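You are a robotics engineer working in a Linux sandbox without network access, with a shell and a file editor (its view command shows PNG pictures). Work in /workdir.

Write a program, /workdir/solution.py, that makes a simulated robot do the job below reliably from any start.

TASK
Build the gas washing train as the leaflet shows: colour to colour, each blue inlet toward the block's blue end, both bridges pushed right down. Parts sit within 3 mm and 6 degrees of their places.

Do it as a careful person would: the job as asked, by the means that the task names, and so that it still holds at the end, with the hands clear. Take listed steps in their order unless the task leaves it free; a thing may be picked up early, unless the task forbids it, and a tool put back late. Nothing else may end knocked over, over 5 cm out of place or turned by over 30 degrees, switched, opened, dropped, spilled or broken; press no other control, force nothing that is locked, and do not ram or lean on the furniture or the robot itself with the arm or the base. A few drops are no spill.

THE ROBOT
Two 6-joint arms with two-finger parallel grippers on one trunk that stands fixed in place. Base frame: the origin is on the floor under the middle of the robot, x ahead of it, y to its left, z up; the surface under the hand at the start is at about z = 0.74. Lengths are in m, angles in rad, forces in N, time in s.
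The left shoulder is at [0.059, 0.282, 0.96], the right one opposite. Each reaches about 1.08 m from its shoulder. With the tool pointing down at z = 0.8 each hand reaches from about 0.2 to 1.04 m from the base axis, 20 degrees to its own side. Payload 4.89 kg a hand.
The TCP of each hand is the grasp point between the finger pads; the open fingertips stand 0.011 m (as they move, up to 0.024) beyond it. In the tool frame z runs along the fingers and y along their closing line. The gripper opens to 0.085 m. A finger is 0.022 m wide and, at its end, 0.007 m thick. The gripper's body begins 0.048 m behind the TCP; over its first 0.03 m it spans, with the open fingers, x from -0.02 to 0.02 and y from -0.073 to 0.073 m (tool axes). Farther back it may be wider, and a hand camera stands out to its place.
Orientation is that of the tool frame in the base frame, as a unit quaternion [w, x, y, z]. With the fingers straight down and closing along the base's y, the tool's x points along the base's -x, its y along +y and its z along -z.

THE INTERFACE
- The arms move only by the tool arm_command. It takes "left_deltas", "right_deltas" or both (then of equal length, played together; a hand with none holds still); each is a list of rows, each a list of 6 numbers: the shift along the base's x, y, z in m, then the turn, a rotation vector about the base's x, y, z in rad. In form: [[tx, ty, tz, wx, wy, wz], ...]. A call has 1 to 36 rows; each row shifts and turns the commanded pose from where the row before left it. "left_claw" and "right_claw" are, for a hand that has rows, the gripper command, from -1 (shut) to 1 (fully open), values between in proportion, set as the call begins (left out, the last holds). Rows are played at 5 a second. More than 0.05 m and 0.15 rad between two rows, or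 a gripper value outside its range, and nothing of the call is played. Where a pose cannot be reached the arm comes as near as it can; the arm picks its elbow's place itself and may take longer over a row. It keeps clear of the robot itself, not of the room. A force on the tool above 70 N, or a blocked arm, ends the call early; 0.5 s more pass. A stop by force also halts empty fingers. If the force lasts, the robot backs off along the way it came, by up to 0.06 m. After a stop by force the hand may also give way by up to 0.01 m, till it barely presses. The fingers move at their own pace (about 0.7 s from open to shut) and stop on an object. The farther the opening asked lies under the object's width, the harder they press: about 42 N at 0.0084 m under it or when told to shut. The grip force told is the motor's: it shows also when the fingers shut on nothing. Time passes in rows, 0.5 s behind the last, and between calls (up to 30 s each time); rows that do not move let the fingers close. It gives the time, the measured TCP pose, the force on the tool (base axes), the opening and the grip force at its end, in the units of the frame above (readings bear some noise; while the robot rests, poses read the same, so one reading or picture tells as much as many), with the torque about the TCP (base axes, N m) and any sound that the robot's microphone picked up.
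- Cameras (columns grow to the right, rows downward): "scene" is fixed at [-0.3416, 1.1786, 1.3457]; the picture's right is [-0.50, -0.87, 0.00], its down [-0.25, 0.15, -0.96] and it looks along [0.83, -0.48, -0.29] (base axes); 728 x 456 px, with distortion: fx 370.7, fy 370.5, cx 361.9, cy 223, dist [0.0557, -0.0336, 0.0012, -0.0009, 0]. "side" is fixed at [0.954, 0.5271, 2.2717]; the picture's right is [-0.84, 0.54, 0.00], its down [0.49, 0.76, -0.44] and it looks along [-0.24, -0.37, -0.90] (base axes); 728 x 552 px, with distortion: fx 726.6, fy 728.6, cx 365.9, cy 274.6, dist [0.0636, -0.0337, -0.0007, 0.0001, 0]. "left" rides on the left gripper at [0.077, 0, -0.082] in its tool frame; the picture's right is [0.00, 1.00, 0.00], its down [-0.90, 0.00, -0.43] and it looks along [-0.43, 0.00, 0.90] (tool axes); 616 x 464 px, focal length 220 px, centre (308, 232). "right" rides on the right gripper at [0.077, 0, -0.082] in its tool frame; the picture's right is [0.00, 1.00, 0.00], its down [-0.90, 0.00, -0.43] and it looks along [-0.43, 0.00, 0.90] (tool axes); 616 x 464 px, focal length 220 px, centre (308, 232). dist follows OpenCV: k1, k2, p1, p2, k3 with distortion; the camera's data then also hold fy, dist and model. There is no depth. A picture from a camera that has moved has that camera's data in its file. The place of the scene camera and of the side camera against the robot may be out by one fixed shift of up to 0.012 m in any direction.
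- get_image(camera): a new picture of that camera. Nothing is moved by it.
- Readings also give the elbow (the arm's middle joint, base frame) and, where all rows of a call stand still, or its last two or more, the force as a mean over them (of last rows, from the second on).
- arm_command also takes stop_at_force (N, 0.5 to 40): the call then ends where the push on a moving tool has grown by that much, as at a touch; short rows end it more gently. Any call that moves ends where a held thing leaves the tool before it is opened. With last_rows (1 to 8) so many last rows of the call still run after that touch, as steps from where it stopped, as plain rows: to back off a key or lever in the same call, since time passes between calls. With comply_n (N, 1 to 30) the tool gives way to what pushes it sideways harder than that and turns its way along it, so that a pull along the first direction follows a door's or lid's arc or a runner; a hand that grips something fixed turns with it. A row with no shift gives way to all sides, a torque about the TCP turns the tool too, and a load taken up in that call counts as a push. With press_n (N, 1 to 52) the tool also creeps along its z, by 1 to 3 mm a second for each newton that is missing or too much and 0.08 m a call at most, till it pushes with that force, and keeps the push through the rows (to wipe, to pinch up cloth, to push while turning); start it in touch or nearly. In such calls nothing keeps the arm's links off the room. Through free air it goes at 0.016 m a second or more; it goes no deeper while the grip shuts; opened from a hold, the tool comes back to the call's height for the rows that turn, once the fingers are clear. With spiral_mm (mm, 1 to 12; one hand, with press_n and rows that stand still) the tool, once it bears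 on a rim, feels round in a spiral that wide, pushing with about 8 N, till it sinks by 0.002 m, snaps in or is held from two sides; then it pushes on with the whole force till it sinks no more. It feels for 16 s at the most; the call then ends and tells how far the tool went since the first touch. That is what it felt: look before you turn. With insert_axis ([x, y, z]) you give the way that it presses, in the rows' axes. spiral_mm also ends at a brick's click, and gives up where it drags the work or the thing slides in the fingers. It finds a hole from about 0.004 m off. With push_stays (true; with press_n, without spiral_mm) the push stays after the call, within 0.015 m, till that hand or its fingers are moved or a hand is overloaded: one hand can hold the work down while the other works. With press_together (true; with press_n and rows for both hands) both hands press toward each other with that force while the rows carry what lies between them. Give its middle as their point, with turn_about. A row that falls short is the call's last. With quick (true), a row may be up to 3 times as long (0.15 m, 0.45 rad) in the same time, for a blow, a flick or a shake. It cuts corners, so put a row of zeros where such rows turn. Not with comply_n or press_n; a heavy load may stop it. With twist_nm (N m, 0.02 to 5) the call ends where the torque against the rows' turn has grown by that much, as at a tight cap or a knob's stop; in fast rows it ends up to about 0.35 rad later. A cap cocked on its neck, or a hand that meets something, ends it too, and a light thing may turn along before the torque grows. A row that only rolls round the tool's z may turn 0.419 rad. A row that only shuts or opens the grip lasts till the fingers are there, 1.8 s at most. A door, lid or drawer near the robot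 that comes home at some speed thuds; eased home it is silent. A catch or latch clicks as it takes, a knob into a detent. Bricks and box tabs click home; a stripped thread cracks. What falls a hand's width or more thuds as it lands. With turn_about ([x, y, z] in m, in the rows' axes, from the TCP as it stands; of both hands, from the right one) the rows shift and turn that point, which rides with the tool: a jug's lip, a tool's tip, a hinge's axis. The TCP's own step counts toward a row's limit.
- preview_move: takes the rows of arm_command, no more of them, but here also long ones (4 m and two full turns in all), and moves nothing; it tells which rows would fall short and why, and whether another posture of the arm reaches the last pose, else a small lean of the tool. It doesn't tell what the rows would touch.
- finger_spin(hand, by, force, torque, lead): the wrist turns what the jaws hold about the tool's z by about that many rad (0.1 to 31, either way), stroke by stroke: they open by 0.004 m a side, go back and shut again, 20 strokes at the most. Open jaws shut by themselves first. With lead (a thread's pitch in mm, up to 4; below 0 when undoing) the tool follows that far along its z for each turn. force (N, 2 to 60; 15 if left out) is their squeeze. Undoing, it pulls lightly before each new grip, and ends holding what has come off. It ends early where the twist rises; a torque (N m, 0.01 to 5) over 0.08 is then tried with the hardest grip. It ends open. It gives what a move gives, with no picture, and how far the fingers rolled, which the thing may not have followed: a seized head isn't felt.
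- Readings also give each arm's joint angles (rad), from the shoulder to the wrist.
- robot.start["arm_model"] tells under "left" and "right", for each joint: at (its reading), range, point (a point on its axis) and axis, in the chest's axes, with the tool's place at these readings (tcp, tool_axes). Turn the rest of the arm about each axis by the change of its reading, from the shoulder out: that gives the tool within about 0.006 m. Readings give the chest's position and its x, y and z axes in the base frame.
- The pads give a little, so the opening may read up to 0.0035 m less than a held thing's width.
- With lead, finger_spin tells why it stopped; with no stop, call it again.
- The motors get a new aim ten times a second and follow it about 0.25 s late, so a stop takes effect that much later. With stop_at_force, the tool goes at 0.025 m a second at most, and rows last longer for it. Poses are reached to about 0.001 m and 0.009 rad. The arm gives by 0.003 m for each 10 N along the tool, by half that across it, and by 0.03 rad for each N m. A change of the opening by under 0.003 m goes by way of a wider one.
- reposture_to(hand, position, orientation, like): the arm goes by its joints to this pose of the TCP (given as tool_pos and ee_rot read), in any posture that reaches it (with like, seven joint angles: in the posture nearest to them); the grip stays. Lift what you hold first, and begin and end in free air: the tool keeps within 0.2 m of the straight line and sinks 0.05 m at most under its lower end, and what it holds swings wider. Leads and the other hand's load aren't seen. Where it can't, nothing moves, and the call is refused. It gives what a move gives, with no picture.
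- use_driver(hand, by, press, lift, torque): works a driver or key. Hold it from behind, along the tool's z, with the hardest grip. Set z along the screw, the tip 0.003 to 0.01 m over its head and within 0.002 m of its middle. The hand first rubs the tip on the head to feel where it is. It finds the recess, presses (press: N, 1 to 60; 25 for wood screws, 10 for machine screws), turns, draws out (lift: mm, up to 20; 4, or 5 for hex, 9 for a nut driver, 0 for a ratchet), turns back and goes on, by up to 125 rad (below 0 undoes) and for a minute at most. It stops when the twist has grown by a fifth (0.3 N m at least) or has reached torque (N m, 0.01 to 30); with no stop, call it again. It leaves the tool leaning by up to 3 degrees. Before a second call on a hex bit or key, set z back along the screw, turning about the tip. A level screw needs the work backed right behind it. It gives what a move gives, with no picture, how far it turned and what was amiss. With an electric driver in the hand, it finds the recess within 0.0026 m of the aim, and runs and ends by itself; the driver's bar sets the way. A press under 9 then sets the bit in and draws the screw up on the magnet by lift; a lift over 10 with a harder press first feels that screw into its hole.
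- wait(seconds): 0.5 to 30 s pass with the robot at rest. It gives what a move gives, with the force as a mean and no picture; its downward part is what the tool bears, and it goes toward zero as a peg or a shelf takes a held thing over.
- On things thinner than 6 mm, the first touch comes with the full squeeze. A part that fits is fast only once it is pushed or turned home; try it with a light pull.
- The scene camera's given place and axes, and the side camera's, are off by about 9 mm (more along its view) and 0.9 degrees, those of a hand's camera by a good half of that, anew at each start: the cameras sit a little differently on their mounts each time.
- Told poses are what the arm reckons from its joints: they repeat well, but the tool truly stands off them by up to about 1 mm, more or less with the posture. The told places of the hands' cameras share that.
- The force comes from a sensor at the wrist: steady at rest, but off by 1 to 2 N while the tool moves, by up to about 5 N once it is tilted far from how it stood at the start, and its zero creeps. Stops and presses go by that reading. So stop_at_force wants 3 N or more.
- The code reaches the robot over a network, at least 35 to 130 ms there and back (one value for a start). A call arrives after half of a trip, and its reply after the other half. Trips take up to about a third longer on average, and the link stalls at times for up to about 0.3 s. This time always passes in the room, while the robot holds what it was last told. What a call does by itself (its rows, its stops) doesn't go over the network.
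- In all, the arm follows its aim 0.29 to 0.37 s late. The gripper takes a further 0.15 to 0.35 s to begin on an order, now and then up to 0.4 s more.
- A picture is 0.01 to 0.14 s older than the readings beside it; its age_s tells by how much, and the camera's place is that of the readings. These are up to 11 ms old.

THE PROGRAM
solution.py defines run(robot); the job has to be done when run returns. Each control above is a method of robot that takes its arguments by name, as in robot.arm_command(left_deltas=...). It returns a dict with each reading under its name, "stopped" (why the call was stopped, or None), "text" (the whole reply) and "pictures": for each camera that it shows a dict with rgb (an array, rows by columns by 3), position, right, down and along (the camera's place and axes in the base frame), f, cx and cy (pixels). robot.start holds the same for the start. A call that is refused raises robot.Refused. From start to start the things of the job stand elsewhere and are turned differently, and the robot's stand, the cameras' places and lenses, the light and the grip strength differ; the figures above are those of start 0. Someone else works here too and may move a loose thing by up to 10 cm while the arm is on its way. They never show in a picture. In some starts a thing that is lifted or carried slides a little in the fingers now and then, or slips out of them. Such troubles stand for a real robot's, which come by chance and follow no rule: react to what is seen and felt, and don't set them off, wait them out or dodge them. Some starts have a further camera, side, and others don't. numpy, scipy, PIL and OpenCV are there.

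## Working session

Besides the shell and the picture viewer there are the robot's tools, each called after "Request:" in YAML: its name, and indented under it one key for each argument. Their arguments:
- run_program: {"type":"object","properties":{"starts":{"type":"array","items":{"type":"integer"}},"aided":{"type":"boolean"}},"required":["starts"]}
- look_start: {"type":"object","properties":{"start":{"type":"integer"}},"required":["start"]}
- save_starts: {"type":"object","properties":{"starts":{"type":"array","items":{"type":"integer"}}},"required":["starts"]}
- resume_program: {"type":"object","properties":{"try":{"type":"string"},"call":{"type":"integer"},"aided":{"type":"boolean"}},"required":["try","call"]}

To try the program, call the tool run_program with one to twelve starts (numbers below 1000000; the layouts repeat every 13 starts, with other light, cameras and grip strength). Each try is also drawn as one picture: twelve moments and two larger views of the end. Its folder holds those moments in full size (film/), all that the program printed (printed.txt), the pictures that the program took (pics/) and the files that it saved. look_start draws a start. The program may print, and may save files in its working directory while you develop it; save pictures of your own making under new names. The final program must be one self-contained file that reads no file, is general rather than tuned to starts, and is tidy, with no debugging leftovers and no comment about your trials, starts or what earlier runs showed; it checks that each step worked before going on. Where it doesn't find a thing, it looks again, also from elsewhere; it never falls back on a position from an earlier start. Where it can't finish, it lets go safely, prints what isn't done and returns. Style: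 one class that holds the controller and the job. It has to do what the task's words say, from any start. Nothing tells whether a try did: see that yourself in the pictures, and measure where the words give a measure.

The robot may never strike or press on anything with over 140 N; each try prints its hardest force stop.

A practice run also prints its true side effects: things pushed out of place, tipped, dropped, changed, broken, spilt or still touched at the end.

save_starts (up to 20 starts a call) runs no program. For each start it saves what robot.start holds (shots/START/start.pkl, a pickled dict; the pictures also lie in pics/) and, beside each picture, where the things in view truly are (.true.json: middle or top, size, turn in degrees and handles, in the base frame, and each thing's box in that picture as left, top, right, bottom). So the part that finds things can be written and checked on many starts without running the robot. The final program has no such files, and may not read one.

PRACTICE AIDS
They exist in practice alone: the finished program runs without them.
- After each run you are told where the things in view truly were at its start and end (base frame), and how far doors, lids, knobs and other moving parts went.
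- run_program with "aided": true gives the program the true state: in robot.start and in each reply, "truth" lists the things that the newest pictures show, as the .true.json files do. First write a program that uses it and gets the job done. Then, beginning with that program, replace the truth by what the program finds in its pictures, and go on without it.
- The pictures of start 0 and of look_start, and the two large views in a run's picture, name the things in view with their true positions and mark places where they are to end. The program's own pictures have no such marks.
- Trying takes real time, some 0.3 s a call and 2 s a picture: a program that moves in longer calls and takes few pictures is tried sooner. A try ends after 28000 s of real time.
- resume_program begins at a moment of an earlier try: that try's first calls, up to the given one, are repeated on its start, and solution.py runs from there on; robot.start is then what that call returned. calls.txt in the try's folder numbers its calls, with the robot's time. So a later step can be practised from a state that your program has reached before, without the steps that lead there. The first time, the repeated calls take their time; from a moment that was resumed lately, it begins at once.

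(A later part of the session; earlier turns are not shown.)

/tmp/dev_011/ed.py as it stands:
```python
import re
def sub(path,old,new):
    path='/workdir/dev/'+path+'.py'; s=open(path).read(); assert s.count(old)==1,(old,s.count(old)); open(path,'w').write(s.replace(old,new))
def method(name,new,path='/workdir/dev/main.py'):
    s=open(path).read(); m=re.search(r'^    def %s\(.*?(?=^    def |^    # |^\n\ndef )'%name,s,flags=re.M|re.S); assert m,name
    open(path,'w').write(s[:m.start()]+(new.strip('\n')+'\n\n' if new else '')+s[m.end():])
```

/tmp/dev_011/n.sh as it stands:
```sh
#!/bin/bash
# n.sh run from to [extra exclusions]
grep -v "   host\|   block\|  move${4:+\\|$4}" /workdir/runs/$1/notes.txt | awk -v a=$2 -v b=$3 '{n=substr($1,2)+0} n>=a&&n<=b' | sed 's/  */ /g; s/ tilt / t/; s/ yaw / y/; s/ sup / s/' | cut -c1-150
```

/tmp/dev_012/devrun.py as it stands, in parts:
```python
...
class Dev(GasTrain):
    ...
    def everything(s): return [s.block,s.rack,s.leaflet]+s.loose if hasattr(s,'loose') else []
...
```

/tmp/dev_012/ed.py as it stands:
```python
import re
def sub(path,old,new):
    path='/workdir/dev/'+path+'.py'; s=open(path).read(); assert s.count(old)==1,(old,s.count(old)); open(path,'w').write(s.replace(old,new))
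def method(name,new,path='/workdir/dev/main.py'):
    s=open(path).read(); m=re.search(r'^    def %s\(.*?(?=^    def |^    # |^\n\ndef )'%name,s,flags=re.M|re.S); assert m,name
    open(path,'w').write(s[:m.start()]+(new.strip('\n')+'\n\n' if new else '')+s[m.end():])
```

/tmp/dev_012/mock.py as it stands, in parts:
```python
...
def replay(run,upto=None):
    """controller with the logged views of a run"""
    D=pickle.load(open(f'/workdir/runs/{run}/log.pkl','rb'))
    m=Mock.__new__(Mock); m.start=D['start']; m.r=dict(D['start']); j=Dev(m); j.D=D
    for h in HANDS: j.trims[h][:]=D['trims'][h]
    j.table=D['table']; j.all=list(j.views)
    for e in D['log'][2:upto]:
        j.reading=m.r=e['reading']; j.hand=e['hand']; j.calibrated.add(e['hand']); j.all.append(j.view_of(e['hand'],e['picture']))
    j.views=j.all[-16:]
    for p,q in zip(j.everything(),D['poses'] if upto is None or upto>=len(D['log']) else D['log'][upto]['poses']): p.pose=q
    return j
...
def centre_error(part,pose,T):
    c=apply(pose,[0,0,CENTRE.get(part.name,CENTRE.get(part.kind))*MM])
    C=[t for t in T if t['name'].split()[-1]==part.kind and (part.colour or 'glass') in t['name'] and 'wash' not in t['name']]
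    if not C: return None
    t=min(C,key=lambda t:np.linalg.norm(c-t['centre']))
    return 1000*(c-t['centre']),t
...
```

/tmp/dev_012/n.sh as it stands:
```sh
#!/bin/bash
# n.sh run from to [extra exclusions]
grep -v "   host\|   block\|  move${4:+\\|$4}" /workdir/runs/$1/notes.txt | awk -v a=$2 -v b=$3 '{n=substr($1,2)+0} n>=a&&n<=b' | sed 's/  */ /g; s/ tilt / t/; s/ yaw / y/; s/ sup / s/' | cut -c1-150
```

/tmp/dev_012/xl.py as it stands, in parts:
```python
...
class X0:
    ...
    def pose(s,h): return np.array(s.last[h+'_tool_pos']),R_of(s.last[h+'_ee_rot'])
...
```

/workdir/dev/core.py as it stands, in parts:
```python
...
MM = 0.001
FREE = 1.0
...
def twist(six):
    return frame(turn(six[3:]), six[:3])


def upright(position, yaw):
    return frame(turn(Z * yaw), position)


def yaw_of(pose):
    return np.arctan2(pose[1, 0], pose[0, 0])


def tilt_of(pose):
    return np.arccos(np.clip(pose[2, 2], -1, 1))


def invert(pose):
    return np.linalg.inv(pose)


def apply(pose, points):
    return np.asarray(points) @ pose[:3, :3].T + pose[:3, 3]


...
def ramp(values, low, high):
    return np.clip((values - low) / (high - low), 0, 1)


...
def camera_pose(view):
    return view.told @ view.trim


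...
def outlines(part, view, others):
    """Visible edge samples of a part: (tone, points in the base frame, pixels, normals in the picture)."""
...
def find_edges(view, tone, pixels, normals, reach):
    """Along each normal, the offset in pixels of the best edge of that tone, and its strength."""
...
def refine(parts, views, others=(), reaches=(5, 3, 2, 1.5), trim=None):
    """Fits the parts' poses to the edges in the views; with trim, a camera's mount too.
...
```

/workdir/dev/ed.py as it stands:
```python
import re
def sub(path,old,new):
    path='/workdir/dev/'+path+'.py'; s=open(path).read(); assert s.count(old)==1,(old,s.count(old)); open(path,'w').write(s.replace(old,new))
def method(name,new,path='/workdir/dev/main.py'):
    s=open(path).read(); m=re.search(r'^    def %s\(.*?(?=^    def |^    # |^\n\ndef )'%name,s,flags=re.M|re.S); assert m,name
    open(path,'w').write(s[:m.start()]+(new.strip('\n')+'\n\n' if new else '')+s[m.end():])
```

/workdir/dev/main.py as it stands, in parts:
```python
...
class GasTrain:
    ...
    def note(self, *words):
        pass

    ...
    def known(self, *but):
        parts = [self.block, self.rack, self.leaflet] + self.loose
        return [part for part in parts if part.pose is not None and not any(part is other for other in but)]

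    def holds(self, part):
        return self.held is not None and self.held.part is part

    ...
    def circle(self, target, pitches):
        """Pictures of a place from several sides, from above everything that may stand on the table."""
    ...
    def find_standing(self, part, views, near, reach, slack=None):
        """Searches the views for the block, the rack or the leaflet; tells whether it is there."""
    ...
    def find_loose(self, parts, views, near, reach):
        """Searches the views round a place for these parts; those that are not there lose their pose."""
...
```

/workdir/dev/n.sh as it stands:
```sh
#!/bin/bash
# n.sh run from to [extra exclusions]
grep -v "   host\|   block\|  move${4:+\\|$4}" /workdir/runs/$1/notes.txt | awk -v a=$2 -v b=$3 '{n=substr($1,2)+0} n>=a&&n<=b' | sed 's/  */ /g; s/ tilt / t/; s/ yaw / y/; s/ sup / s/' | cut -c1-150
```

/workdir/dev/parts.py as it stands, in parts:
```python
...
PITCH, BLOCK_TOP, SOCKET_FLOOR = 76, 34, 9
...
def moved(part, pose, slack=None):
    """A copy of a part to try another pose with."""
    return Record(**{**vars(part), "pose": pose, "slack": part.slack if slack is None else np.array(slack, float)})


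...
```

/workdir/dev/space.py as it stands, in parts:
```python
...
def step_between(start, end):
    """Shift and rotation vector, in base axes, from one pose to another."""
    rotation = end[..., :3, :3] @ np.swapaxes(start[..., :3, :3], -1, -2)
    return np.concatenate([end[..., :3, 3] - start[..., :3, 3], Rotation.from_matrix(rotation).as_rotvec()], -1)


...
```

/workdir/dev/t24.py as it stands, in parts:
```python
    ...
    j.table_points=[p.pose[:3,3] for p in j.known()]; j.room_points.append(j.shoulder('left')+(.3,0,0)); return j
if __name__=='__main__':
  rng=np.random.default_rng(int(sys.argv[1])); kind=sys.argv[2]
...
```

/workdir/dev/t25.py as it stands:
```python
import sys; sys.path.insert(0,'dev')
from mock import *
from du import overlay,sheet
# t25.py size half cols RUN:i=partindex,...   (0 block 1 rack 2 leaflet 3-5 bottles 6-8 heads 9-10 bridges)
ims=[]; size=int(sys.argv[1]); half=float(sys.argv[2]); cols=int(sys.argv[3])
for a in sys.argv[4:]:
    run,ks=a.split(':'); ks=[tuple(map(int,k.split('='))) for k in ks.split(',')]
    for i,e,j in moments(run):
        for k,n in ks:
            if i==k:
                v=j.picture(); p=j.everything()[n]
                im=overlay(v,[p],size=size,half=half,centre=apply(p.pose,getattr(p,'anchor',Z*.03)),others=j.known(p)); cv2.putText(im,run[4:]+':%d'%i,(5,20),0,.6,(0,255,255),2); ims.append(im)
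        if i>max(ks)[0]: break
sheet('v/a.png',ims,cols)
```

View /workdir/v/a.png

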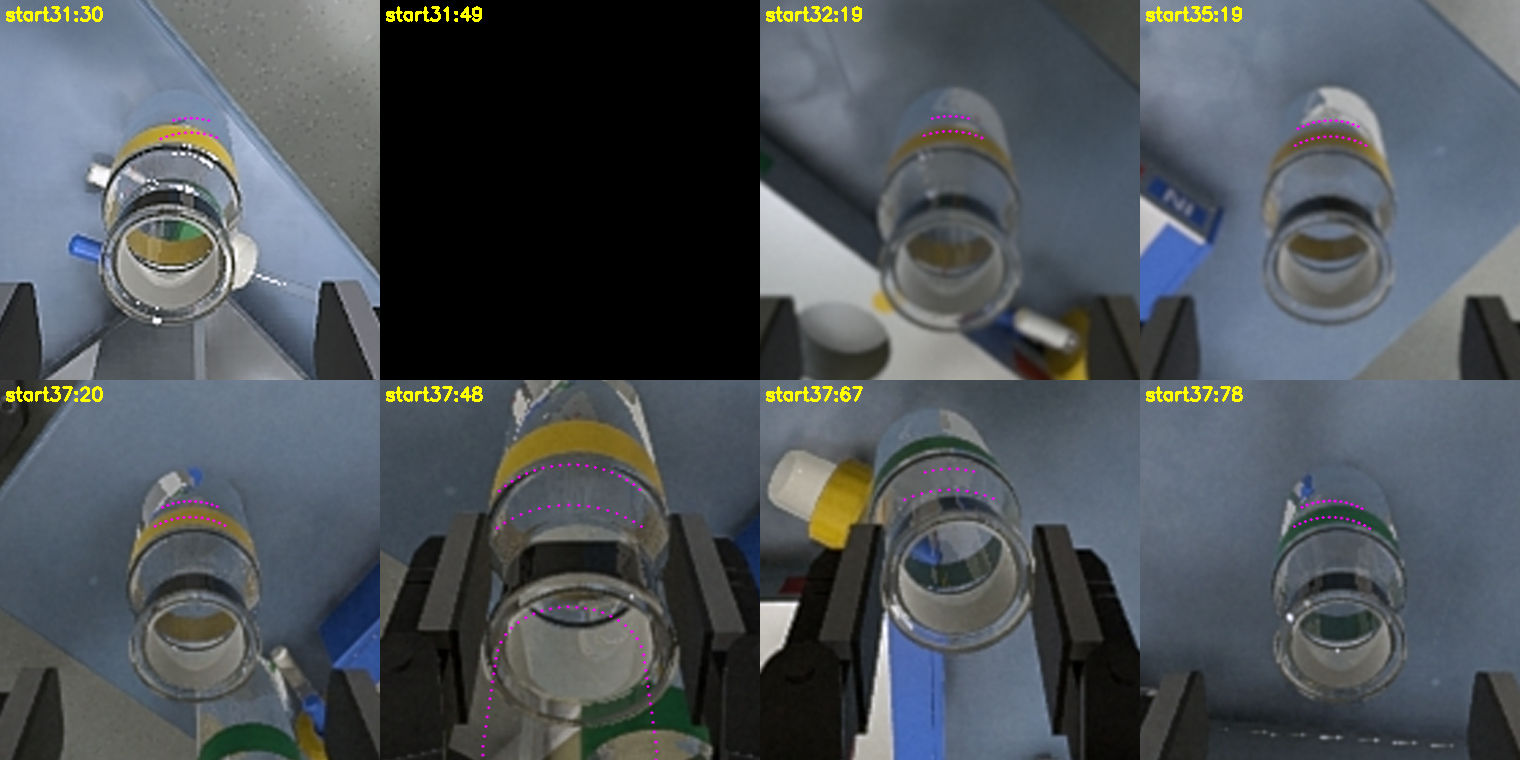

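```bash
cd /workdir; grep -h "calibrated" runs/016_start*/notes.txt | cut -c1-170; echo; bash dev/n.sh 016_start35 0 60 found | head -20; echo; grep -v "found\|standing" runs/016_start37/notes.txt | sed 's/  */ /g' | cut -c1-170 | sed -n 1,200p | awk '{n=substr($2,2)+0} n>=44&&n<=68'
```

```text
[12 p7 t25] calibrated <block [ 600.5 -121.   740. ] yaw -45.4 tilt 0.0 sup 0.99/1380> [-0. -0.  0.  0.  0. -0.] 5
[301 p110 t744] calibrated <block [ 597.7 -121.4  740. ] yaw -45.9 tilt 0.0 sup 0.96/892> [-0.  0. -0. -0. -0.  0.] 5
[12 p7 t24] calibrated <block [ 643.3 -140.8  740. ] yaw -46.8 tilt 0.0 sup 0.99/1380> [ 0.  0.  0.  0. -0.  0.] 5
[12 p7 t27] calibrated <block [ 339.1 -523.7  740. ] yaw 94.2 tilt 0.0 sup 0.97/1380> [-0.  0.  0.  0.  0. -0.] 5
[12 p7 t27] calibrated <block [ 390.4 -570.   740. ] yaw -92.8 tilt 0.0 sup 0.99/1380> [0. 0. 0. 0. 0. 0.] 5
[228 p89 t616] calibrated <block [ 390.2 -570.1  740. ] yaw -92.7 tilt 0.0 sup 0.00/0> [0. 0. 0. 0. 0. 0.] 0
[240 p95 t636] calibrated <block [ 390.4 -570.3  740. ] yaw -92.8 tilt 0.0 sup 0.98/964> [0. 0. 0. 0. 0. 0.] 5
[12 p7 t26] calibrated <block [ 666.2 -214.8  740. ] yaw -53.7 tilt 0.0 sup 0.99/1374> [-0. -0.  0.  0. -0. -0.] 5
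[12 p7 t25] calibrated <block [ 645.8 -123.3  740. ] yaw -89.8 tilt 0.0 sup 0.98/1380> [-0. -0. -0.  0.  0. -0.] 5
[12 p7 t28] calibrated <block [ 404.1 -534.7  743.5] yaw -90.0 tilt 0.0 sup 0.98/1380> [ 0.  0.  0.  0. -0.  0.] 5
[12 p7 t26] calibrated <block [ 376.8 -556.3  740. ] yaw -86.4 tilt 0.0 sup 0.99/1380> [ 0.  0. -0.  0. -0.  0.] 5

[1 p2 t0] standing <block [ 649.8 -122.9 737.7] y-90.2 t0.5 s0.99/276>
[12 p7 t25] calibrated <block [ 645.8 -123.3 740. ] y-89.8 t0.0 s0.98/1380> [-0. -0. -0. 0. 0. -0.] 5
[12 p7 t25] standing <rack [791.5 8.4 739.7] y-87.0 t0.0 s0.79/1085>
[20 p11 t41] standing <rack [792.1 8.1 739.7] y-87.2 t0.0 s0.75/2119>
[20 p11 t41] standing <leaflet [ 952. -312.8 740. ] y-120.3 t0.0 s0.80/465>
[22 p12 t68] measure <red bottle [ 666.8 -422. 740. ] y0.0 t0.0 s1.00/42>
[22 p12 t68] PLAN <red bottle [ 666.8 -422. 740. ] y0.0 t0.0 s0.00/0> right -1.309 0.4697 lean 0 0
[25 p13 t80] hover <red bottle [ 666.8 -421.9 740. ] y0.0 t0.0 s0.85/26> [ 0. 0.1 0. -0.1 0.1 0. ]
[29 p14 t88] gauge <red bottle [ 666.2 -422.3 759.4] y-0.1 t0.2 s0.72/107> 0.72 0.75 [-0. -0. -0.1 -0. 0. -0. ]
[29 p14 t88] DELIVER -2.88 [645.6 -47.3 749. ] lean 0
[32 p15 t103] gauge <red bottle [645.7 -47.7 781.8] y105.2 t0.3 s0.62/108> 0.62 0.62 [-0. -0. -0.2 -0. -0. 0. ]
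[32 p15 t103] error [-0.7 -0.9 0.2 4.3 -1.6 1.3]
[35 p16 t111] gauge <red bottle [645.3 -49.2 749.4] y105.2 t0.3 s0.69/108> 0.69 0.69 [ 0. -0. -0.1 -0. -0. -0. ]
[35 p16 t111] left 0.6661 0.6661 0.3635
[39 p17 t118] measure <red bottle [644.8 -48.8 749. ] y105.2 t0.0 s1.00/43>
[41 p18 t120] measure <yellow bottle [553.5 14.7 740. ] y0.0 t0.0 s1.00/42>
[41 p18 t120] PLAN <yellow bottle [553.5 14.7 740. ] y0.0 t0.0 s0.00/0> right -1.309 0.4697 lean 0 2.107e-08
[43 p19 t127] hover <yellow bottle [554. 15.2 740.1] y-0.0 t0.0 s0.21/28> [ 0.4 0.5 0.1 -0.5 0.4 0. ]
[43 p19 t127] SETBACK the yellow bottle has moved
[52 p23 t148] standing <block [ 645.7 -123.3 739.9] y-89.8 t0.0 s0.99/979>

[98 p46 t275] measure <yellow bottle [ 332.1 -359.3 739.8] yaw -0.0 tilt 0.0 sup 0.98/42>
[98 p46 t275] PLAN <yellow bottle [ 332.1 -359.3 739.8] yaw -0.0 tilt 0.0 sup 0.00/0> right -0.2618 0.4697 lean 0 0
[100 p47 t278] hover <yellow bottle [ 331.9 -359.4 739.8] yaw -0.0 tilt 0.0 sup 0.96/27> [-0.1 -0. 0. 0.1 -0.2 -0. ]
[102 p47 t284] move 1 None [0.3313, -0.3597, 0.8138] F [0.1, 0.2, 0.8] w 0.0412 
[104 p48 t285] gauge <yellow bottle [ 331.5 -359.2 761. ] yaw -0.1 tilt 0.1 sup 0.22/106> 0.22 0.28 [-0. 0. -2.2 -0. 0. 0. ]
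[104 p48 t285] SETBACK the yellow bottle has slipped
[105 p48 t286] move 1 None [0.3314, -0.3596, 0.8344] F [-1.4, 0.2, 4.0] w 0.0389 
[122 p56 t331] DELIVER None [ 561.5 -559.4 740. ] lean 0
[126 p57 t357] move 11 4 [0.5616, -0.5594, 0.8449] F [-0.4, 0.0, 0.5] w 0.032 stopped in row 6 F 
[130 p58 t363] measure <yellow bottle [ 563.5 -556.2 740. ] yaw 180.0 tilt 0.0 sup 0.98/44>
[130 p58 t363] PLAN <yellow bottle [ 563.5 -556.2 740. ] yaw 180.0 tilt 0.0 sup 0.00/0> right 2.094 0.4697 lean 0 0
[132 p59 t371] hover <yellow bottle [ 563.1 -556.4 740. ] yaw 180.0 tilt 0.0 sup 0.42/26> [-0.3 -0.2 0. 0.2 -0.4 -0. ]
[134 p59 t377] move 1 None [0.5632, -0.5568, 0.8144] F [-0.2, 0.4, 0.5] w 0.04 
[136 p60 t379] gauge <yellow bottle [ 563.3 -556.6 760.9] yaw -179.7 tilt 0.3 sup 0.56/107> 0.47 0.56 [-0. 0. 1. -0. -0. 0.]
[136 p60 t379] DELIVER -2.88 [ 376. -556.1 749. ] lean 0
[138 p61 t384] gauge <yellow bottle [ 376.1 -555.9 782.1] yaw 108.9 tilt 0.4 sup 0.50/107> 0.50 0.49 [ 0. -0. -0. 0. -0. 0.]
[138 p61 t384] block <block [ 374.5 -557.1 740. ] yaw -86.1 tilt 0.0 sup 0.96/164>
[138 p61 t384] error [-1.6 -1.2 -0.1 3.9 5.6 -1. ]
[140 p62 t386] gauge <yellow bottle [ 374.2 -557.5 781.9] yaw 108.9 tilt 0.4 sup 0.47/107> 0.47 0.49 [-0. 0. 0.1 -0. -0. -0. ]
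[140 p62 t386] block <block [ 374.6 -557.5 740.1] yaw -86.1 tilt 0.0 sup 0.98/171>
[140 p62 t386] error [ 0.4 -0.1 0.2 3.8 5.8 -0.8]
[142 p62 t393] move 31 5 [0.3751, -0.5577, 0.8234] F [0.8, 0.3, 0.1] w 0.04 stopped in row 28 F 
[143 p63 t393] gauge <yellow bottle [ 376.1 -557.4 751.2] yaw 108.9 tilt 0.6 sup 0.46/107> 0.46 0.44 [-0. 0. 0.5 -0. 0. 0. ]
[143 p63 t393] left 1.643 1.643 2.172
[147 p64 t400] block <block [ 374.9 -557.5 740.1] yaw -86.1 tilt 0.0 sup 0.98/195>
[147 p64 t400] measure <yellow bottle [ 374.9 -558.2 749.1] yaw 108.9 tilt 0.0 sup 1.00/43>
[149 p65 t402] measure <green bottle [ 278.5 -431.3 738.2] yaw 3.6 tilt 0.0 sup 0.98/43>
[149 p65 t402] PLAN <green bottle [ 278.5 -431.3 738.2] yaw 3.6 tilt 0.0 sup 0.00/0> right 0.5236 0.5815 lean 0.2094 0.2094
[151 p66 t411] hover <green bottle [ 278.5 -431.3 738.2] yaw 3.6 tilt 0.0 sup 0.00/0> [0. 0. 0. 0. 0. 0.]
[153 p66 t417] move 1 None [0.2809, -0.4319, 0.8175] F [0.0, 0.3, 0.4] w 0.0416 
[155 p67 t420] gauge <green bottle [ 278. -431. 796.2] yaw 3.6 tilt 0.2 sup 0.00/18> 0.00 0.00 [0. 0. 0. 0. 0. 0.]
[155 p67 t420] SETBACK the green bottle has slipped
[156 p67 t421] move 1 None [0.2805, -0.4322, 0.8751] F [0.0, 0.5, -0.7] w 0.0336 
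```

```bash
cd /workdir; cat > dev/t26.py <<'E'
import sys; sys.path.insert(0,'dev')
from mock import *
# error of the survey estimates against the truth
for run in sys.argv[1:]:
    D=pickle.load(open(f'/workdir/runs/{run}/log.pkl','rb')); j=replay(run,2)
    T={}
    for e in D['log'][:12]:
        for t in e['reading'].get('truth',[]): T[t['name']+str(np.round(t['centre'],2))]=t
    T=list(T.values())
    P=D['log'][12]['poses']
    out=[]
    for p,q in zip(j.loose,P[3:]):
        if q is not None: out.append(str(centre_error(p,q,T)[0]))
    b=[t for t in T if 'block' in t['name']][0]
    print(run,'table %.1f'%(D['table']*1000),'block',(apply(P[0],[-.002,0,.017])-b['centre'])*1000,' '.join(out))
E
python3 dev/t26.py 016_start{26,30,31,32,34,35,36,37} 2>&1 | sed 's/  */ /g'
```

```text
016_start26 table 740.0 block [1.1 0.4 0. ] [0.9 0.4 0.3] [ 1.4 -0.5 0.5] [1.2 0.2 0.3] [0.1 0.8 0.4] [ 1. -0.1 0.4] [0.5 0. 0.2] [0.4 0. 0.3] [-13.8 -20.9 4.9]
016_start30 table 740.0 block [ 0.9 0.7 -0. ] [-4.3 1.2 0.6] [-1.6 3.4 0.4] [2.7 2.3 0.5] [ 3.4 -0.4 3.4] [3.2 1.7 0.4] [4.8 0.7 0.3] [ 2.1 0.7 -0.1] [ 3. -1.9 1.5]
016_start31 table 740.0 block [1.3 1.3 0. ] [-1.3 -1.4 0.5] [-2. 0.2 0.5] [5.6 1.4 1.6] [-2.9 3.7 -1. ] [-0.7 5.1 0.2] [-0.6 6.9 0.1]
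016_start32 table 740.0 block [ 0.5 -1. 0. ] [ 1.6 -0.4 0.5] [ 1.5 -0.4 0.5] [-1.1 -0.9 -0.5] [-0.5 0.1 1.3] [ 0.8 -1.6 0.6] [ 0.1 -0.8 0.2] [ 0.1 -1.5 -0.2] [-0.6 -1.4 -0.5]
016_start34 table 740.0 block [ 0.1 -0.2 0. ] [0.7 0.4 0.3] [ 1. -0.6 0.4] [ 0.5 -0.5 0.5] [ 0.7 -0.4 1.3] [-0.4 -1.4 0.8] [-1.3 0.3 0.5] [ 0.1 -0.5 0.4] [-0.1 0.7 -0.3]
016_start35 table 740.0 block [-0.2 -0.3 -0. ] [2.2 1.1 0.5] [-0. -1.8 0.5] [ 1.8 -1.5 0.4] [-1. 1.4 -2.4] [-1.4 -0.2 0.8] [-1.1 -0. 0. ] [-1.5 0.3 -0.1] [-1.2 1.9 -0.8]
016_start36 table 743.5 block [-1.9 0.3 3.5] [-0.3 1. 4. ] [ 0.8 -0.6 4. ] [-2.8 2.3 5.1] [ 1.4 -3.6 1.9] [0. 0.8 4.5] [ 0.6 -2.3 3.7] [-0.9 -1.7 3.5] [-0.7 -0.7 3.7]
016_start37 table 740.0 block [-0.3 0.7 0. ] [-3.6 1.6 0.4] [2.7 1. 0.4] [1.8 1.9 0.3] [ 3.2 -4.8 2.7] [1.1 1.9 0. ] [-1. 1.4 -0.2] [ 1.7 -1.3 2.1] [ 1.9 -2.7 1. ]
```

```bash
cd /workdir; python3 - <<'E'
import pickle,glob,numpy as np
for f in sorted(glob.glob('runs/016*/log.pkl'))+sorted(glob.glob('runs/013*/log.pkl')):
    D=pickle.load(open(f,'rb'))
    for h in ('left','right'):
        p=D['start']['pictures'][h]; print(f[5:16],h,p['rgb'].shape,{k:v for k,v in p.items() if k not in('rgb','position','right','down','along')})
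    print('    ',{k:v for k,v in D['log'][4]['picture'].items() if k not in('rgb','position','right','down','along')})
E
ls shots | tr '\n' ' '
```

```text
016_start26 left (464, 616, 3) {'f': 219.7, 'cx': 308.0, 'cy': 232.0, 'age_s': 0.046}
016_start26 right (464, 616, 3) {'f': 219.7, 'cx': 308.0, 'cy': 232.0, 'age_s': 0.024}
     {'f': 219.7, 'cx': 308.0, 'cy': 232.0, 'age_s': 0.031}
016_start30 left (464, 616, 3) {'f': 219.7, 'cx': 308.0, 'cy': 232.0, 'age_s': 0.03}
016_start30 right (464, 616, 3) {'f': 219.7, 'cx': 308.0, 'cy': 232.0, 'age_s': 0.033}
     {'f': 219.7, 'cx': 308.0, 'cy': 232.0, 'age_s': 0.025}
016_start31 left (464, 616, 3) {'f': 219.7, 'cx': 308.0, 'cy': 232.0, 'age_s': 0.019}
016_start31 right (464, 616, 3) {'f': 219.7, 'cx': 308.0, 'cy': 232.0, 'age_s': 0.028}
     {'f': 219.7, 'cx': 308.0, 'cy': 232.0, 'age_s': 0.036}
016_start32 left (464, 616, 3) {'f': 219.7, 'cx': 308.0, 'cy': 232.0, 'age_s': 0.023}
016_start32 right (464, 616, 3) {'f': 219.7, 'cx': 308.0, 'cy': 232.0, 'age_s': 0.031}
     {'f': 219.7, 'cx': 308.0, 'cy': 232.0, 'age_s': 0.02}
016_start34 left (464, 616, 3) {'f': 219.7, 'cx': 308.0, 'cy': 232.0, 'age_s': 0.117}
016_start34 right (464, 616, 3) {'f': 219.7, 'cx': 308.0, 'cy': 232.0, 'age_s': 0.111}
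     {'f': 219.7, 'cx': 308.0, 'cy': 232.0, 'age_s': 0.137}
016_start35 left (464, 616, 3) {'f': 219.7, 'cx': 308.0, 'cy': 232.0, 'age_s': 0.027}
016_start35 right (464, 616, 3) {'f': 219.7, 'cx': 308.0, 'cy': 232.0, 'age_s': 0.033}
     {'f': 219.7, 'cx': 308.0, 'cy': 232.0, 'age_s': 0.028}
016_start36 left (464, 616, 3) {'f': 219.7, 'cx': 308.0, 'cy': 232.0, 'age_s': 0.109}
016_start36 right (464, 616, 3) {'f': 219.7, 'cx': 308.0, 'cy': 232.0, 'age_s': 0.101}
     {'f': 219.7, 'cx': 308.0, 'cy': 232.0, 'age_s': 0.113}
016_start37 left (464, 616, 3) {'f': 219.7, 'cx': 308.0, 'cy': 232.0, 'age_s': 0.067}
016_start37 right (464, 616, 3) {'f': 219.7, 'cx': 308.0, 'cy': 232.0, 'age_s': 0.087}
     {'f': 219.7, 'cx': 308.0, 'cy': 232.0, 'age_s': 0.074}
013_start1/ left (464, 616, 3) {'f': 219.7, 'cx': 308.0, 'cy': 232.0, 'age_s': 0.019}
013_start1/ right (464, 616, 3) {'f': 219.7, 'cx': 308.0, 'cy': 232.0, 'age_s': 0.042}
     {'f': 219.7, 'cx': 308.0, 'cy': 232.0, 'age_s': 0.033}
013_start2/ left (464, 616, 3) {'f': 219.7, 'cx': 308.0, 'cy': 232.0, 'age_s': 0.054}
013_start2/ right (464, 616, 3) {'f': 219.7, 'cx': 308.0, 'cy': 232.0, 'age_s': 0.038}
     {'f': 219.7, 'cx': 308.0, 'cy': 232.0, 'age_s': 0.046}
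013_start3/ left (464, 616, 3) {'f': 219.7, 'cx': 308.0, 'cy': 232.0, 'age_s': 0.105}
013_start3/ right (464, 616, 3) {'f': 219.7, 'cx': 308.0, 'cy': 232.0, 'age_s': 0.113}
     {'f': 219.7, 'cx': 308.0, 'cy': 232.0, 'age_s': 0.096}
013_start9/ left (464, 616, 3) {'f': 219.7, 'cx': 308.0, 'cy': 232.0, 'age_s': 0.083}
013_start9/ right (464, 616, 3) {'f': 219.7, 'cx': 308.0, 'cy': 232.0, 'age_s': 0.067}
     {'f': 219.7, 'cx': 308.0, 'cy': 232.0, 'age_s': 0.082}
0 1 10 100 1001 11 12 13 14 15 16 17 18 19 2 20 20002 21 22 23 24 25 26 27 3 300003 4 5 6 7 8 9 999999 
```

```bash
cd /workdir; cat > dev/t27.py <<'E'
import sys; sys.path.insert(0,'dev')
from mock import *
np.set_printoptions(precision=2,suppress=True,linewidth=200)
# bundle adjustment with lens parameters, on the survey views
def bundle(j,views,parts,free_lens,reaches=(3,2,1.5,1.5,1.5)):
    trim=views[0].trim; lens=np.zeros(4)
    f0,c0=views[0].focal,views[0].centre.copy()
    for reach in reaches:
        rows=[];ms=[];ws=[]; n=6*len(parts)+10
        for v in views:
            cam=camera_pose(v)
            for i,p in enumerate(parts):
                for tone,P,px,nn in outlines(p,v,[o for o in j.known() if o is not p]):
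                    loc=apply(invert(cam),P); u=loc[:,:2]/loc[:,2:]; r2=(u**2).sum(1,keepdims=True)
                    px=px+u*r2*lens[1]*f0
                    m,s=find_edges(v,tone,px,nn,reach)
                    pull=np.c_[nn,-np.sum(nn*loc[:,:2],1)/loc[:,2]]*v.focal/loc[:,2:]
                    own=pull@cam[:3,:3].T@p.pose[:3,:3]
                    row=np.zeros((len(P),n)); row[:,6*i:6*i+6]=np.c_[own,np.cross(apply(invert(p.pose),P),own)]
                    row[:,-10:-4]=-np.c_[pull,np.cross(loc,pull)]
                    row[:,-4]=np.sum(nn*u,1)*f0; row[:,-3]=np.sum(nn*u*r2,1)*f0; row[:,-2:]=nn
                    rows.append(row);ms.append(m);ws.append(ramp(s,.12,.45))
        J=np.vstack(rows);m=np.concatenate(ms);w=np.concatenate(ws)
        sl=np.concatenate([p.slack for p in parts]+[[.02]*3+[.03]*3]+[np.array([.1,.1,10,10])*free_lens]); st=1/np.maximum(sl,1e-7)**2
        step=np.zeros(n)
        for sc in np.array([1,.6,.4,.3,.3])*reach:
            r=w/(1+((m-J@step)/sc)**2)**2; H=J.T@(J*r[:,None])+np.diag(st); step=np.linalg.solve(H,J.T@(r*m))
        for i,p in enumerate(parts): p.pose=p.pose@twist(step[6*i:6*i+6])
        trim[:]=trim@twist(step[-10:-4]); lens+=step[-4:]
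        for v in views: v.focal=f0*(1+lens[0]); v.centre=c0+lens[2:]
    res=np.abs(m-J@step)[w>.5]
    return lens,np.median(res),np.mean(res<.5),np.sqrt(np.diag(np.linalg.inv(H)))[-10:]*.3
if __name__=='__main__':
  for run in sys.argv[1:]:
    for free in ((0,0,0,0),(1,0,0,0),(1,1,1,1)):
        j=replay(run,12); views=j.all[3:12]
        T={}
        for e in j.D['log'][:12]:
            for t in e['reading'].get('truth',[]): T[t['name']+str(np.round(t['centre'],2))]=t
        T=list(T.values())
        t0=step_between(np.eye(4),views[0].trim)*1000
        parts=j.known(j.leaflet)
        for p in parts:
            if p.kind=='bottle': p.slack=np.array([1,1,0,0,0,0.]); p.pose[2,3]=.74
            if p.kind in('block','rack'): p.slack=np.array([1,1,0,0,0,1.]); p.pose[2,3]=.74
        lens,med,good,sd=bundle(j,views,parts,np.array(free))
        err=[np.linalg.norm(centre_error(p,p.pose,T)[0]) for p in j.loose if p.pose is not None]
        print(run[4:],free,'lens',lens*(100,100,1,1),'res %.3f %.2f'%(med,good),'trim',(step_between(np.eye(4),views[0].trim)*1000).round(1),'err',np.round(err,1))
    print('     was',t0.round(1))
E
python3 dev/t27.py 016_start{30,31,34,35,36,37} 2>&1 | sed 's/  */ /g'
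```

```text
start30 (0, 0, 0, 0) lens [ 0. 0. -0. -0.] res 0.168 0.88 trim [ 0.8 0.2 0.2 5.9 3.2 -2.1] err [1.1 1.1 0.7 1.6 1. 1.4 0.9 0.9]
start30 (1, 0, 0, 0) lens [ 0.1 0. -0. -0. ] res 0.168 0.88 trim [ 0.8 0.2 -0.2 5.7 3.2 -2.1] err [1.1 1.1 0.7 1.6 1. 1.4 0.9 0.9]
start30 (1, 1, 1, 1) lens [ 0.05 0.05 -0.06 -0.13] res 0.167 0.88 trim [ 0.7 0.2 -0. 6.2 3.1 -2.1] err [1.1 1.1 0.7 1.6 1. 1.4 0.9 0.9]
 was [ 3.6 0.6 0.8 6.8 -3.9 11.6]
start31 (0, 0, 0, 0) lens [ 0. -0. -0. -0.] res 0.206 0.85 trim [2.5 7.1 1.4 1.3 7.6 2.4] err [1.4 1.7 1.5 1.6 1.6 1.8]
start31 (1, 0, 0, 0) lens [ 0.14 0. -0. 0. ] res 0.205 0.85 trim [2.5 6.9 0.9 1. 7.6 2.4] err [1.4 1.7 1.5 1.6 1.6 1.8]
start31 (1, 1, 1, 1) lens [ 0.21 0.04 -0.31 0.07] res 0.208 0.85 trim [2.2 7. 0.6 0.8 7.3 2.5] err [1.4 1.7 1.5 1.6 1.6 1.8]
 was [ -3.7 7.2 1.4 1.6 23.8 -17.8]
start34 (0, 0, 0, 0) lens [-0. -0. 0. -0.] res 0.157 0.90 trim [ -5.9 -2.6 2.2 4.8 -18. -6.3] err [0.9 0.6 0.7 1.3 1.1 1.2 0.9 1. ]
start34 (1, 0, 0, 0) lens [-0. -0. 0. -0.] res 0.157 0.90 trim [ -5.9 -2.6 2.3 4.8 -18. -6.3] err [0.9 0.6 0.7 1.3 1.1 1.2 0.9 1.1]
start34 (1, 1, 1, 1) lens [-0.17 0. 0.09 -0.21] res 0.157 0.90 trim [ -5.8 -2.6 2.9 5.7 -17.9 -6.3] err [0.9 0.6 0.7 1.3 1.1 1.2 0.9 1. ]
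 was [ -6.5 -1.8 2.6 6.8 -16.4 -11.6]
start35 (0, 0, 0, 0) lens [ 0. -0. -0. -0.] res 0.241 0.82 trim [-0.5 -2.5 -5.7 -0.4 -2.5 1.5] err [1. 0.9 0.6 1.6 1.3 1.1 1.5 0.2]
start35 (1, 0, 0, 0) lens [ 0.57 0. -0. 0. ] res 0.240 0.83 trim [-0.5 -2.8 -7.7 -1.4 -2.5 1.5] err [1. 0.9 0.7 1.7 1.4 1.2 1.6 0.4]
start35 (1, 1, 1, 1) lens [ 1.14 0.02 -0.12 0.78] res 0.235 0.83 trim [-0.6 -2.4 -9.9 -3.8 -2.6 1.5] err [1. 0.9 0.7 2.1 1.7 1.5 1.5 0.3]
 was [-1.6 -0.3 -4.3 4.7 0.3 -7.4]
start36 (0, 0, 0, 0) lens [ 0. -0. 0. 0.] res 0.213 0.83 trim [ 3.2 2.6 5.7 9.4 -5.2 -0.4] err [1.4 1.1 2.1 1.8 2.2 2. 1.6 1.8]
start36 (1, 0, 0, 0) lens [ 0.64 -0. 0. 0. ] res 0.212 0.84 trim [ 3.3 2.2 3.6 8. -5.3 -0.3] err [1.3 1.1 1.9 1.9 2. 2. 1.7 1.8]
start36 (1, 1, 1, 1) lens [ 1.4 -0.1 0.02 1.45] res 0.207 0.85 trim [ 3.5 3.1 0.8 4. -5.7 -0.3] err [1.3 1.1 1.9 2. 1.9 2.1 1.7 1.6]
 was [ 3.7 4.9 2.9 12.2 -7. 8.1]
start37 (0, 0, 0, 0) lens [0. 0. 0. 0.] res 0.173 0.89 trim [-1.7 -1.9 -6.2 -3.7 -5.2 -1.3] err [0.9 0.9 1. 1.5 0.9 0.8 1.3 1.4]
start37 (1, 0, 0, 0) lens [0.07 0. 0. 0. ] res 0.172 0.89 trim [-1.7 -2. -6.4 -3.8 -5.3 -1.3] err [0.9 0.9 1. 1.5 0.9 0.8 1.3 1.4]
start37 (1, 1, 1, 1) lens [0.2 0.03 0.28 0.24] res 0.172 0.89 trim [-1.4 -1.8 -7. -4.5 -4.9 -1.5] err [0.9 0.9 1. 1.5 0.9 0.8 1.3 1.4]
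 was [ 1.4 0.1 -5.8 1.4 -12.7 11.5]
```

```bash
cd /workdir; python3 - <<'E'
import pickle,glob,numpy as np,json
D=pickle.load(open('runs/016_start37/log.pkl','rb'))
for i in (14,15,47,48,49,60,66,67,68):
    r=D['log'][i]['reading']; print(i,r['time_s'],r['right_width'],r['right_grasp_force'],r['right_ft_force'],r['right_tool_pos'],[l[:100] for l in r['text'].split('\n') if not l.startswith(('left_','right_','chest','time'))],[ (t['name'][:6],np.round(t['centre'],3).tolist()) for t in r.get('truth',[]) if t['name'].startswith('yellow bottle' if i<62 else 'green bottle')])
zs=set()
for f in glob.glob('shots/*/pics/*.true.json')+glob.glob('shots/*/*.true.json'):
    T=json.load(open(f)); T=T if isinstance(T,list) else T.get('things',[])
    for t in T:
        if 'block' in t['name']: zs.add(round(t.get('centre',[0,0,0])[2],4))
print(zs)
E
sed -n 100,104p runs/016_start37/calls.txt | cut -c1-250; grep -h "move 1 None" runs/016*/notes.txt | awk '{print $NF=="" ? $(NF-1) : $NF}' | sort | uniq -c | tr '\n' ';'
```

```text
14 84.6 0.0412 37.3 [0.2, 0.5, -0.3] [0.2954, -0.8397, 0.832] ["right joints allow a turn about the tool's z of: [1.92, -4.014]"] [('yellow', [0.291, -0.494, 0.753])]
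15 92.1 0.0412 37.8 [0.4, 0.2, -0.7] [0.3718, -0.4808, 0.8564] ["right joints allow a turn about the tool's z of: [3.142, -2.967]"] [('yellow', [0.291, -0.494, 0.753])]
47 277.9 0.058 0.0 [-0.4, 0.6, 0.6] [0.3329, -0.3594, 0.8878] ["right joints allow a turn about the tool's z of: [0.873, -5.061]"] [('yellow', [0.291, -0.494, 0.753])]
48 285.1 0.0391 37.5 [-1.4, 0.5, 4.0] [0.3313, -0.3596, 0.8339] ["right joints allow a turn about the tool's z of: [0.873, -5.236]"] [('yellow', [0.291, -0.494, 0.753])]
49 295.9 0.032 37.6 [-0.1, 0.5, -0.3] [0.4439, -0.5164, 1.0601] ["right joints allow a turn about the tool's z of: [1.047, -4.887]"] [('yellow', [0.291, -0.494, 0.753])]
60 379.0 0.04 37.6 [0.1, 0.4, -0.7] [0.5631, -0.5566, 0.8335] ["right joints allow a turn about the tool's z of: [1.047, -4.887]"] [('yellow', [0.291, -0.494, 0.753])]
66 410.8 0.0575 0.0 [0.0, 0.4, 0.3] [0.297, -0.4302, 0.891] ["right joints allow a turn about the tool's z of: [3.491, -2.443]"] [('green ', [0.426, -0.44, 0.754])]
67 420.2 0.0336 37.5 [-0.2, 0.1, -0.7] [0.2805, -0.4321, 0.8751] ["right joints allow a turn about the tool's z of: [3.665, -2.443]"] [('green ', [0.426, -0.44, 0.754])]
68 432.4 0.0331 37.8 [0.1, 0.5, 0.2] [0.3993, -0.6697, 1.06] ["right joints allow a turn about the tool's z of: [5.76, -0.175]"] [('green ', [0.426, -0.44, 0.754])]
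{0.757}
100 278.0 s get_image
101 281.9 s arm_command
102 283.5 s arm_command
103 285.1 s arm_command
104 285.2 s get_image
      1 -0.0006]'];      1 -0.0207]'];      1 -0.0218]'];      1 -0.021]'];      1 -0.0234]'];      2 0;      1 0.0051;      1 0.0076;      1 0.008;      2 0.0087;      1 0.0088;      1 0.0092;      3 0.0328;      4 0.0329;     13 0.0332;      6 0.0333;      3 0.0336;      1 0.0389;      3 0.04;      3 0.0403;      1 0.0404;      2 0.0405;      1 0.0408;      1 0.0411;      4 0.0412;      1 0.0413;      1 0.0415;      2 0.0416;      3 0.0417;      1 0.0573;      1 0.0]'];
```

```bash
cd /workdir; cp -r dev /tmp/dev_016; python3 - <<'E'
import sys; sys.path.insert(0,'/workdir/dev')
from ed import *
method('calibrate','''
    def bundle(self, views):
        """Fits the camera's mount and all things that are known together to the views."""
        parts = [part for part in self.known(self.leaflet) if not self.holds(part) and not getattr(part, "lost", False)]
        trials = [moved(part, part.pose, (5 * MM,) * 3 + (0.05,) * 3) for part in parts]
        for trial in trials:
            if trial.kind in ("block", "rack", "bottle") and tilt_of(trial.pose) < 0.02:
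                trial.slack = np.array([FREE, FREE, 0.3 * MM * (trial.kind != "block"), 0, 0, FREE * (trial.kind != "bottle")])
        refine(trials, views, self.known(*parts), (4, 3, 2, 1.5, 1.5), self.trims[self.hand])
        for part, trial in zip(parts, trials):
            if trial.support > part.needs:
                part.pose = trial.pose
        self.note("bundled", step_between(np.eye(4), self.trims[self.hand]) * 1000, [round(float(t.support), 2) for t in trials])

    def calibrate(self):
        """Finds how the camera really sits on the hand, from the block seen from several sides."""
        views = self.circle(self.block.pose[:3, 3] + Z * BLOCK_TOP * MM, (0.2, -0.15, 0.2, -0.15, 0.2))
        trial, trim = moved(self.block, self.block.pose, (FREE, FREE, FREE, 0, 0, FREE)), self.trims[self.hand]
        refine([trial], views, self.known(self.block), (12, 8, 5, 3, 2, 1.5), trim)
        if abs(trial.pose[2, 3] - self.table) < 8 * MM:
            trial.pose[2, 3], trial.slack[2] = self.table, 0
        refine([trial], views, self.known(self.block), (4, 2, 1.5, 1.5), trim)
        self.note("calibrated", trial, step_between(np.eye(4), trim) * 1000, len(views))
        if trial.support < 0.75 or len(views) < 3:
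            trim[:] = np.eye(4)
            raise RuntimeError("the block is not where it was seen")
        self.block.pose, self.table = trial.pose, trial.pose[2, 3]
        self.calibrated.add(self.hand)
        self.bundle(views)
''')
E
cat > dev/t28.py <<'E'
import sys; sys.path.insert(0,'dev')
from mock import *
# the survey replayed from its pictures
for run in sys.argv[1:]:
    j=replay(run,12); D=j.D; k=[i for i,e in enumerate(D['log'][:8]) if i>2]
    j.note=lambda *w:None
    first=3 if not run.startswith('007') else 2
    views=j.all[first:first+9]; trim=views[0].trim; trim[:]=np.eye(4); j.table=.74
    T={}
    for e in D['log'][:12]:
        for t in e['reading'].get('truth',[]): T[t['name']+str(np.round(t['centre'],2))]=t
    T=list(T.values()); b=D['log'][first]['poses'][0]
    for p in j.everything(): p.pose=None
    j.block.pose=upright(np.r_[b[:2,3],.74],yaw_of(b)); j.calibrated=set(); j.hand=D['log'][4]['hand']
    j.circle=lambda *a:views[:5]
    j.calibrate(); s=lambda:(step_between(np.eye(4),trim)*1000).round(1); out=[s()]
    middle=j.block.pose[:3,3]
    if j.find_standing(j.rack,views[:5],middle,.6):
        j.find_standing(j.rack,views,j.rack.pose[:3,3],.15); middle=(middle+j.rack.pose[:3,3])/2
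    j.bundle(views); out.append(s())
    j.find_standing(j.leaflet,views,middle,.8); t0=time.time()
    j.find_loose(j.loose,views,middle,.55); t1=time.time(); j.bundle(views); out.append(s()); t2=time.time()
    err=[np.linalg.norm(centre_error(p,p.pose,T)[0]) if p.pose is not None else -1 for p in j.loose]
    best=trim.copy(); trim[:]=trim@twist([.003,0,0,0,.012,-.012]); j.calibrate(); out.append(s())
    print(run,*out,'err',np.round(err,1),'%.0f %.0f'%(t1-t0,t2-t1),flush=True)
E
(python3 dev/t28.py 016_start{26,30,31,32} > /tmp/a.txt 2>&1 &  python3 dev/t28.py 016_start{34,35,36,37} >/tmp/b.txt 2>&1; wait); cat /tmp/a.txt /tmp/b.txt | sed 's/  */ /g'
```

```text
016_start26 [-2. -1.5 2.6 5.8 1.3 -4.9] [-1.3 -3.3 2.6 1.7 -0.4 -2.7] [-1.3 -3.2 2.5 1.6 -0.4 -2.7] [-1.6 -2.9 2.4 2.5 0.4 -6.2] err [0.6 1.4 1. 0.8 1.2 0.7 1.2 1.1] 16 2
016_start30 [ 4.1 0.8 0.8 7.1 -5.3 16.1] [ 1. 0.1 0.5 5.8 2.7 -1.8] [ 0.7 0.1 0.5 5.8 3.3 -1.9] [ 0.9 -0.3 0.4 4.7 2.7 1.2] err [1.2 1. 0.5 1.5 0.9 1.3 0.8 0.8] 16 6
016_start31 [ -5.1 7.4 1.4 1.9 27.2 -26.4] [2.5 7.3 1.3 1.6 7.7 2.3] [2.7 7.2 1.2 1.4 7.1 2.1] [ 1.3 7.8 0.7 2.8 10.9 -4.4] err [2.3 1.5 1.6 1.7 1.7 1.7 1.8 2. ] 17 3
016_start32 [0.3 5.4 6.5 6.4 4.9 2.1] [ 1.7 2.5 5.4 -0.3 1.6 3.6] [ 1.8 2.5 5.4 -0.1 1.3 3.3] [ 1.4 2.6 5.8 -0.1 2.3 -0.1] err [1.3 0.9 1. 0.7 1.3 1.4 1.5 1.9] 16 4
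016_start34 [ -6.8 -1.6 2.6 7.2 -15.8 -15.3] [ -5.8 -2.4 2.3 5.3 -18.4 -6.4] [ -5.9 -2.6 2.2 4.9 -18. -6.2] [ -6.2 -2.3 2.1 5.5 -17.4 -8.3] err [0.9 0.4 0.7 1.3 1.2 1.2 0.9 1.1] 16 2
016_start35 [ -2. -0.3 -4.3 4.7 1.2 -10.2] [-0.5 -2.4 -5.3 -0.1 -2.3 1.5] [-0.4 -2.6 -5.4 -0.4 -2.7 1.6] [-1.3 -2.2 -4.9 0.6 -0.6 -2.6] err [1.7 0.8 0.9 2.2 0.9 0.8 1.4 0.2] 16 5
016_start36 [ 4.2 6.5 6.1 18.6 -8.2 8.9] [ 3.5 2.7 6.3 9.9 -5.9 -0.1] [ 3.2 2.5 6.1 9.3 -5.2 -0.2] [ 3.1 2.5 5.8 8.6 -5.1 -0.4] err [1.2 1. 1.5 2. 2. 1.9 1.5 1.6] 17 2
016_start37 [ 2.1 0.2 -5.8 1.5 -14.6 17.2] [-1.7 -2.1 -6. -3.9 -5.2 -1. ] [-1.6 -1.9 -6.1 -3.7 -5.4 -1.3] [-1.3 -2.1 -6.1 -4.1 -6. -0.1] err [1.2 0.8 0.8 1.4 0.9 0.9 1.4 1.3] 16 4
```

```bash
cd /workdir; grep -v "found\|standing\|  block\|  host" runs/016_start32/notes.txt | sed 's/  */ /g' | cut -c1-190 | awk '{n=substr($2,2)+0} n>=64&&n<=104'; python3 dev/t25.py 500 90 3 016_start32:66=7,67=7,68=7,79=7,101=7,102=7
```

```text
[173 p65 t444] measure <red head [ 393.7 -494.9 856. ] yaw -92.8 tilt 0.0 sup 0.66/263>
[177 p67 t455] measure <yellow head [ 333.6 -474.9 759.4] yaw -178.5 tilt 85.9 sup 0.62/237>
[177 p67 t455] PLAN <yellow head [ 333.6 -474.9 759.5] yaw -178.8 tilt 85.7 sup 0.00/0> right None 7.651 lean 0.1953 0.2275
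[179 p68 t465] hover <yellow head [ 334. -474.8 759.1] yaw -178.8 tilt 85.7 sup 0.84/112> [ 0.4 0.1 -0.3 -0. 0. -0. ]
[180 p68 t468] move 16 6 [0.3361, -0.4364, 0.7912] F [-0.2, -0.6, 0.2] w 0.0221 stopped in row 14 F 
[180 p68 t468] SETBACK the fingers met something at the yellow head
[201 p78 t529] measure <yellow head [ 333.4 -474.9 759.5] yaw -177.8 tilt 86.4 sup 0.57/237>
[201 p78 t529] PLAN <yellow head [ 333.5 -474.9 759.8] yaw -178.2 tilt 86.1 sup 0.00/0> right None 9.15 lean 0.1974 0.2311
[203 p79 t538] hover <yellow head [ 333.8 -474.8 759.4] yaw -178.2 tilt 86.1 sup 0.84/113> [ 0.4 0.2 -0.4 -0.1 -0. -0.1]
[205 p79 t544] move 1 None [0.3338, -0.4374, 0.776] F [0.1, 0.0, 2.0] w 0 
[205 p79 t544] SETBACK the fingers missed the yellow head
[227 p89 t606] measure <yellow head [ 326.3 -478.7 759.6] yaw -173.8 tilt 90.6 sup 0.74/247>
[227 p89 t606] PLAN <yellow head [ 326.3 -478.7 759.6] yaw -173.8 tilt 90.6 sup 0.00/0> left None 7.267 lean 0.4654 0.6056
[228 p89 t616] calibrated <block [ 390.2 -570.1 740. ] yaw -92.7 tilt 0.0 sup 0.00/0> [0. 0. 0. 0. 0. 0.] 0
[228 p89 t616] SETBACK the block is not where it was seen
[240 p95 t636] calibrated <block [ 390.4 -570.3 740. ] yaw -92.8 tilt 0.0 sup 0.98/964> [0. 0. 0. 0. 0. 0.] 5
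[252 p101 t673] measure <yellow head [ 327.3 -478.8 759.9] yaw -172.6 tilt 91.6 sup 0.82/246>
[252 p101 t673] PLAN <yellow head [ 327.3 -478.8 759.9] yaw -172.6 tilt 91.6 sup 0.00/0> right None 6.092 lean 0.09902 0.1684
[255 p102 t686] hover <yellow head [ 327.2 -478.4 760.3] yaw -172.6 tilt 91.5 sup 0.66/202> [-0.1 0.4 0.3 -0.2 -0.2 -0.2]
[257 p102 t692] move 1 None [0.3247, -0.4433, 0.7814] F [-0.1, 0.2, 1.1] w 0 
[257 p102 t692] SETBACK the fingers missed the yellow head
```

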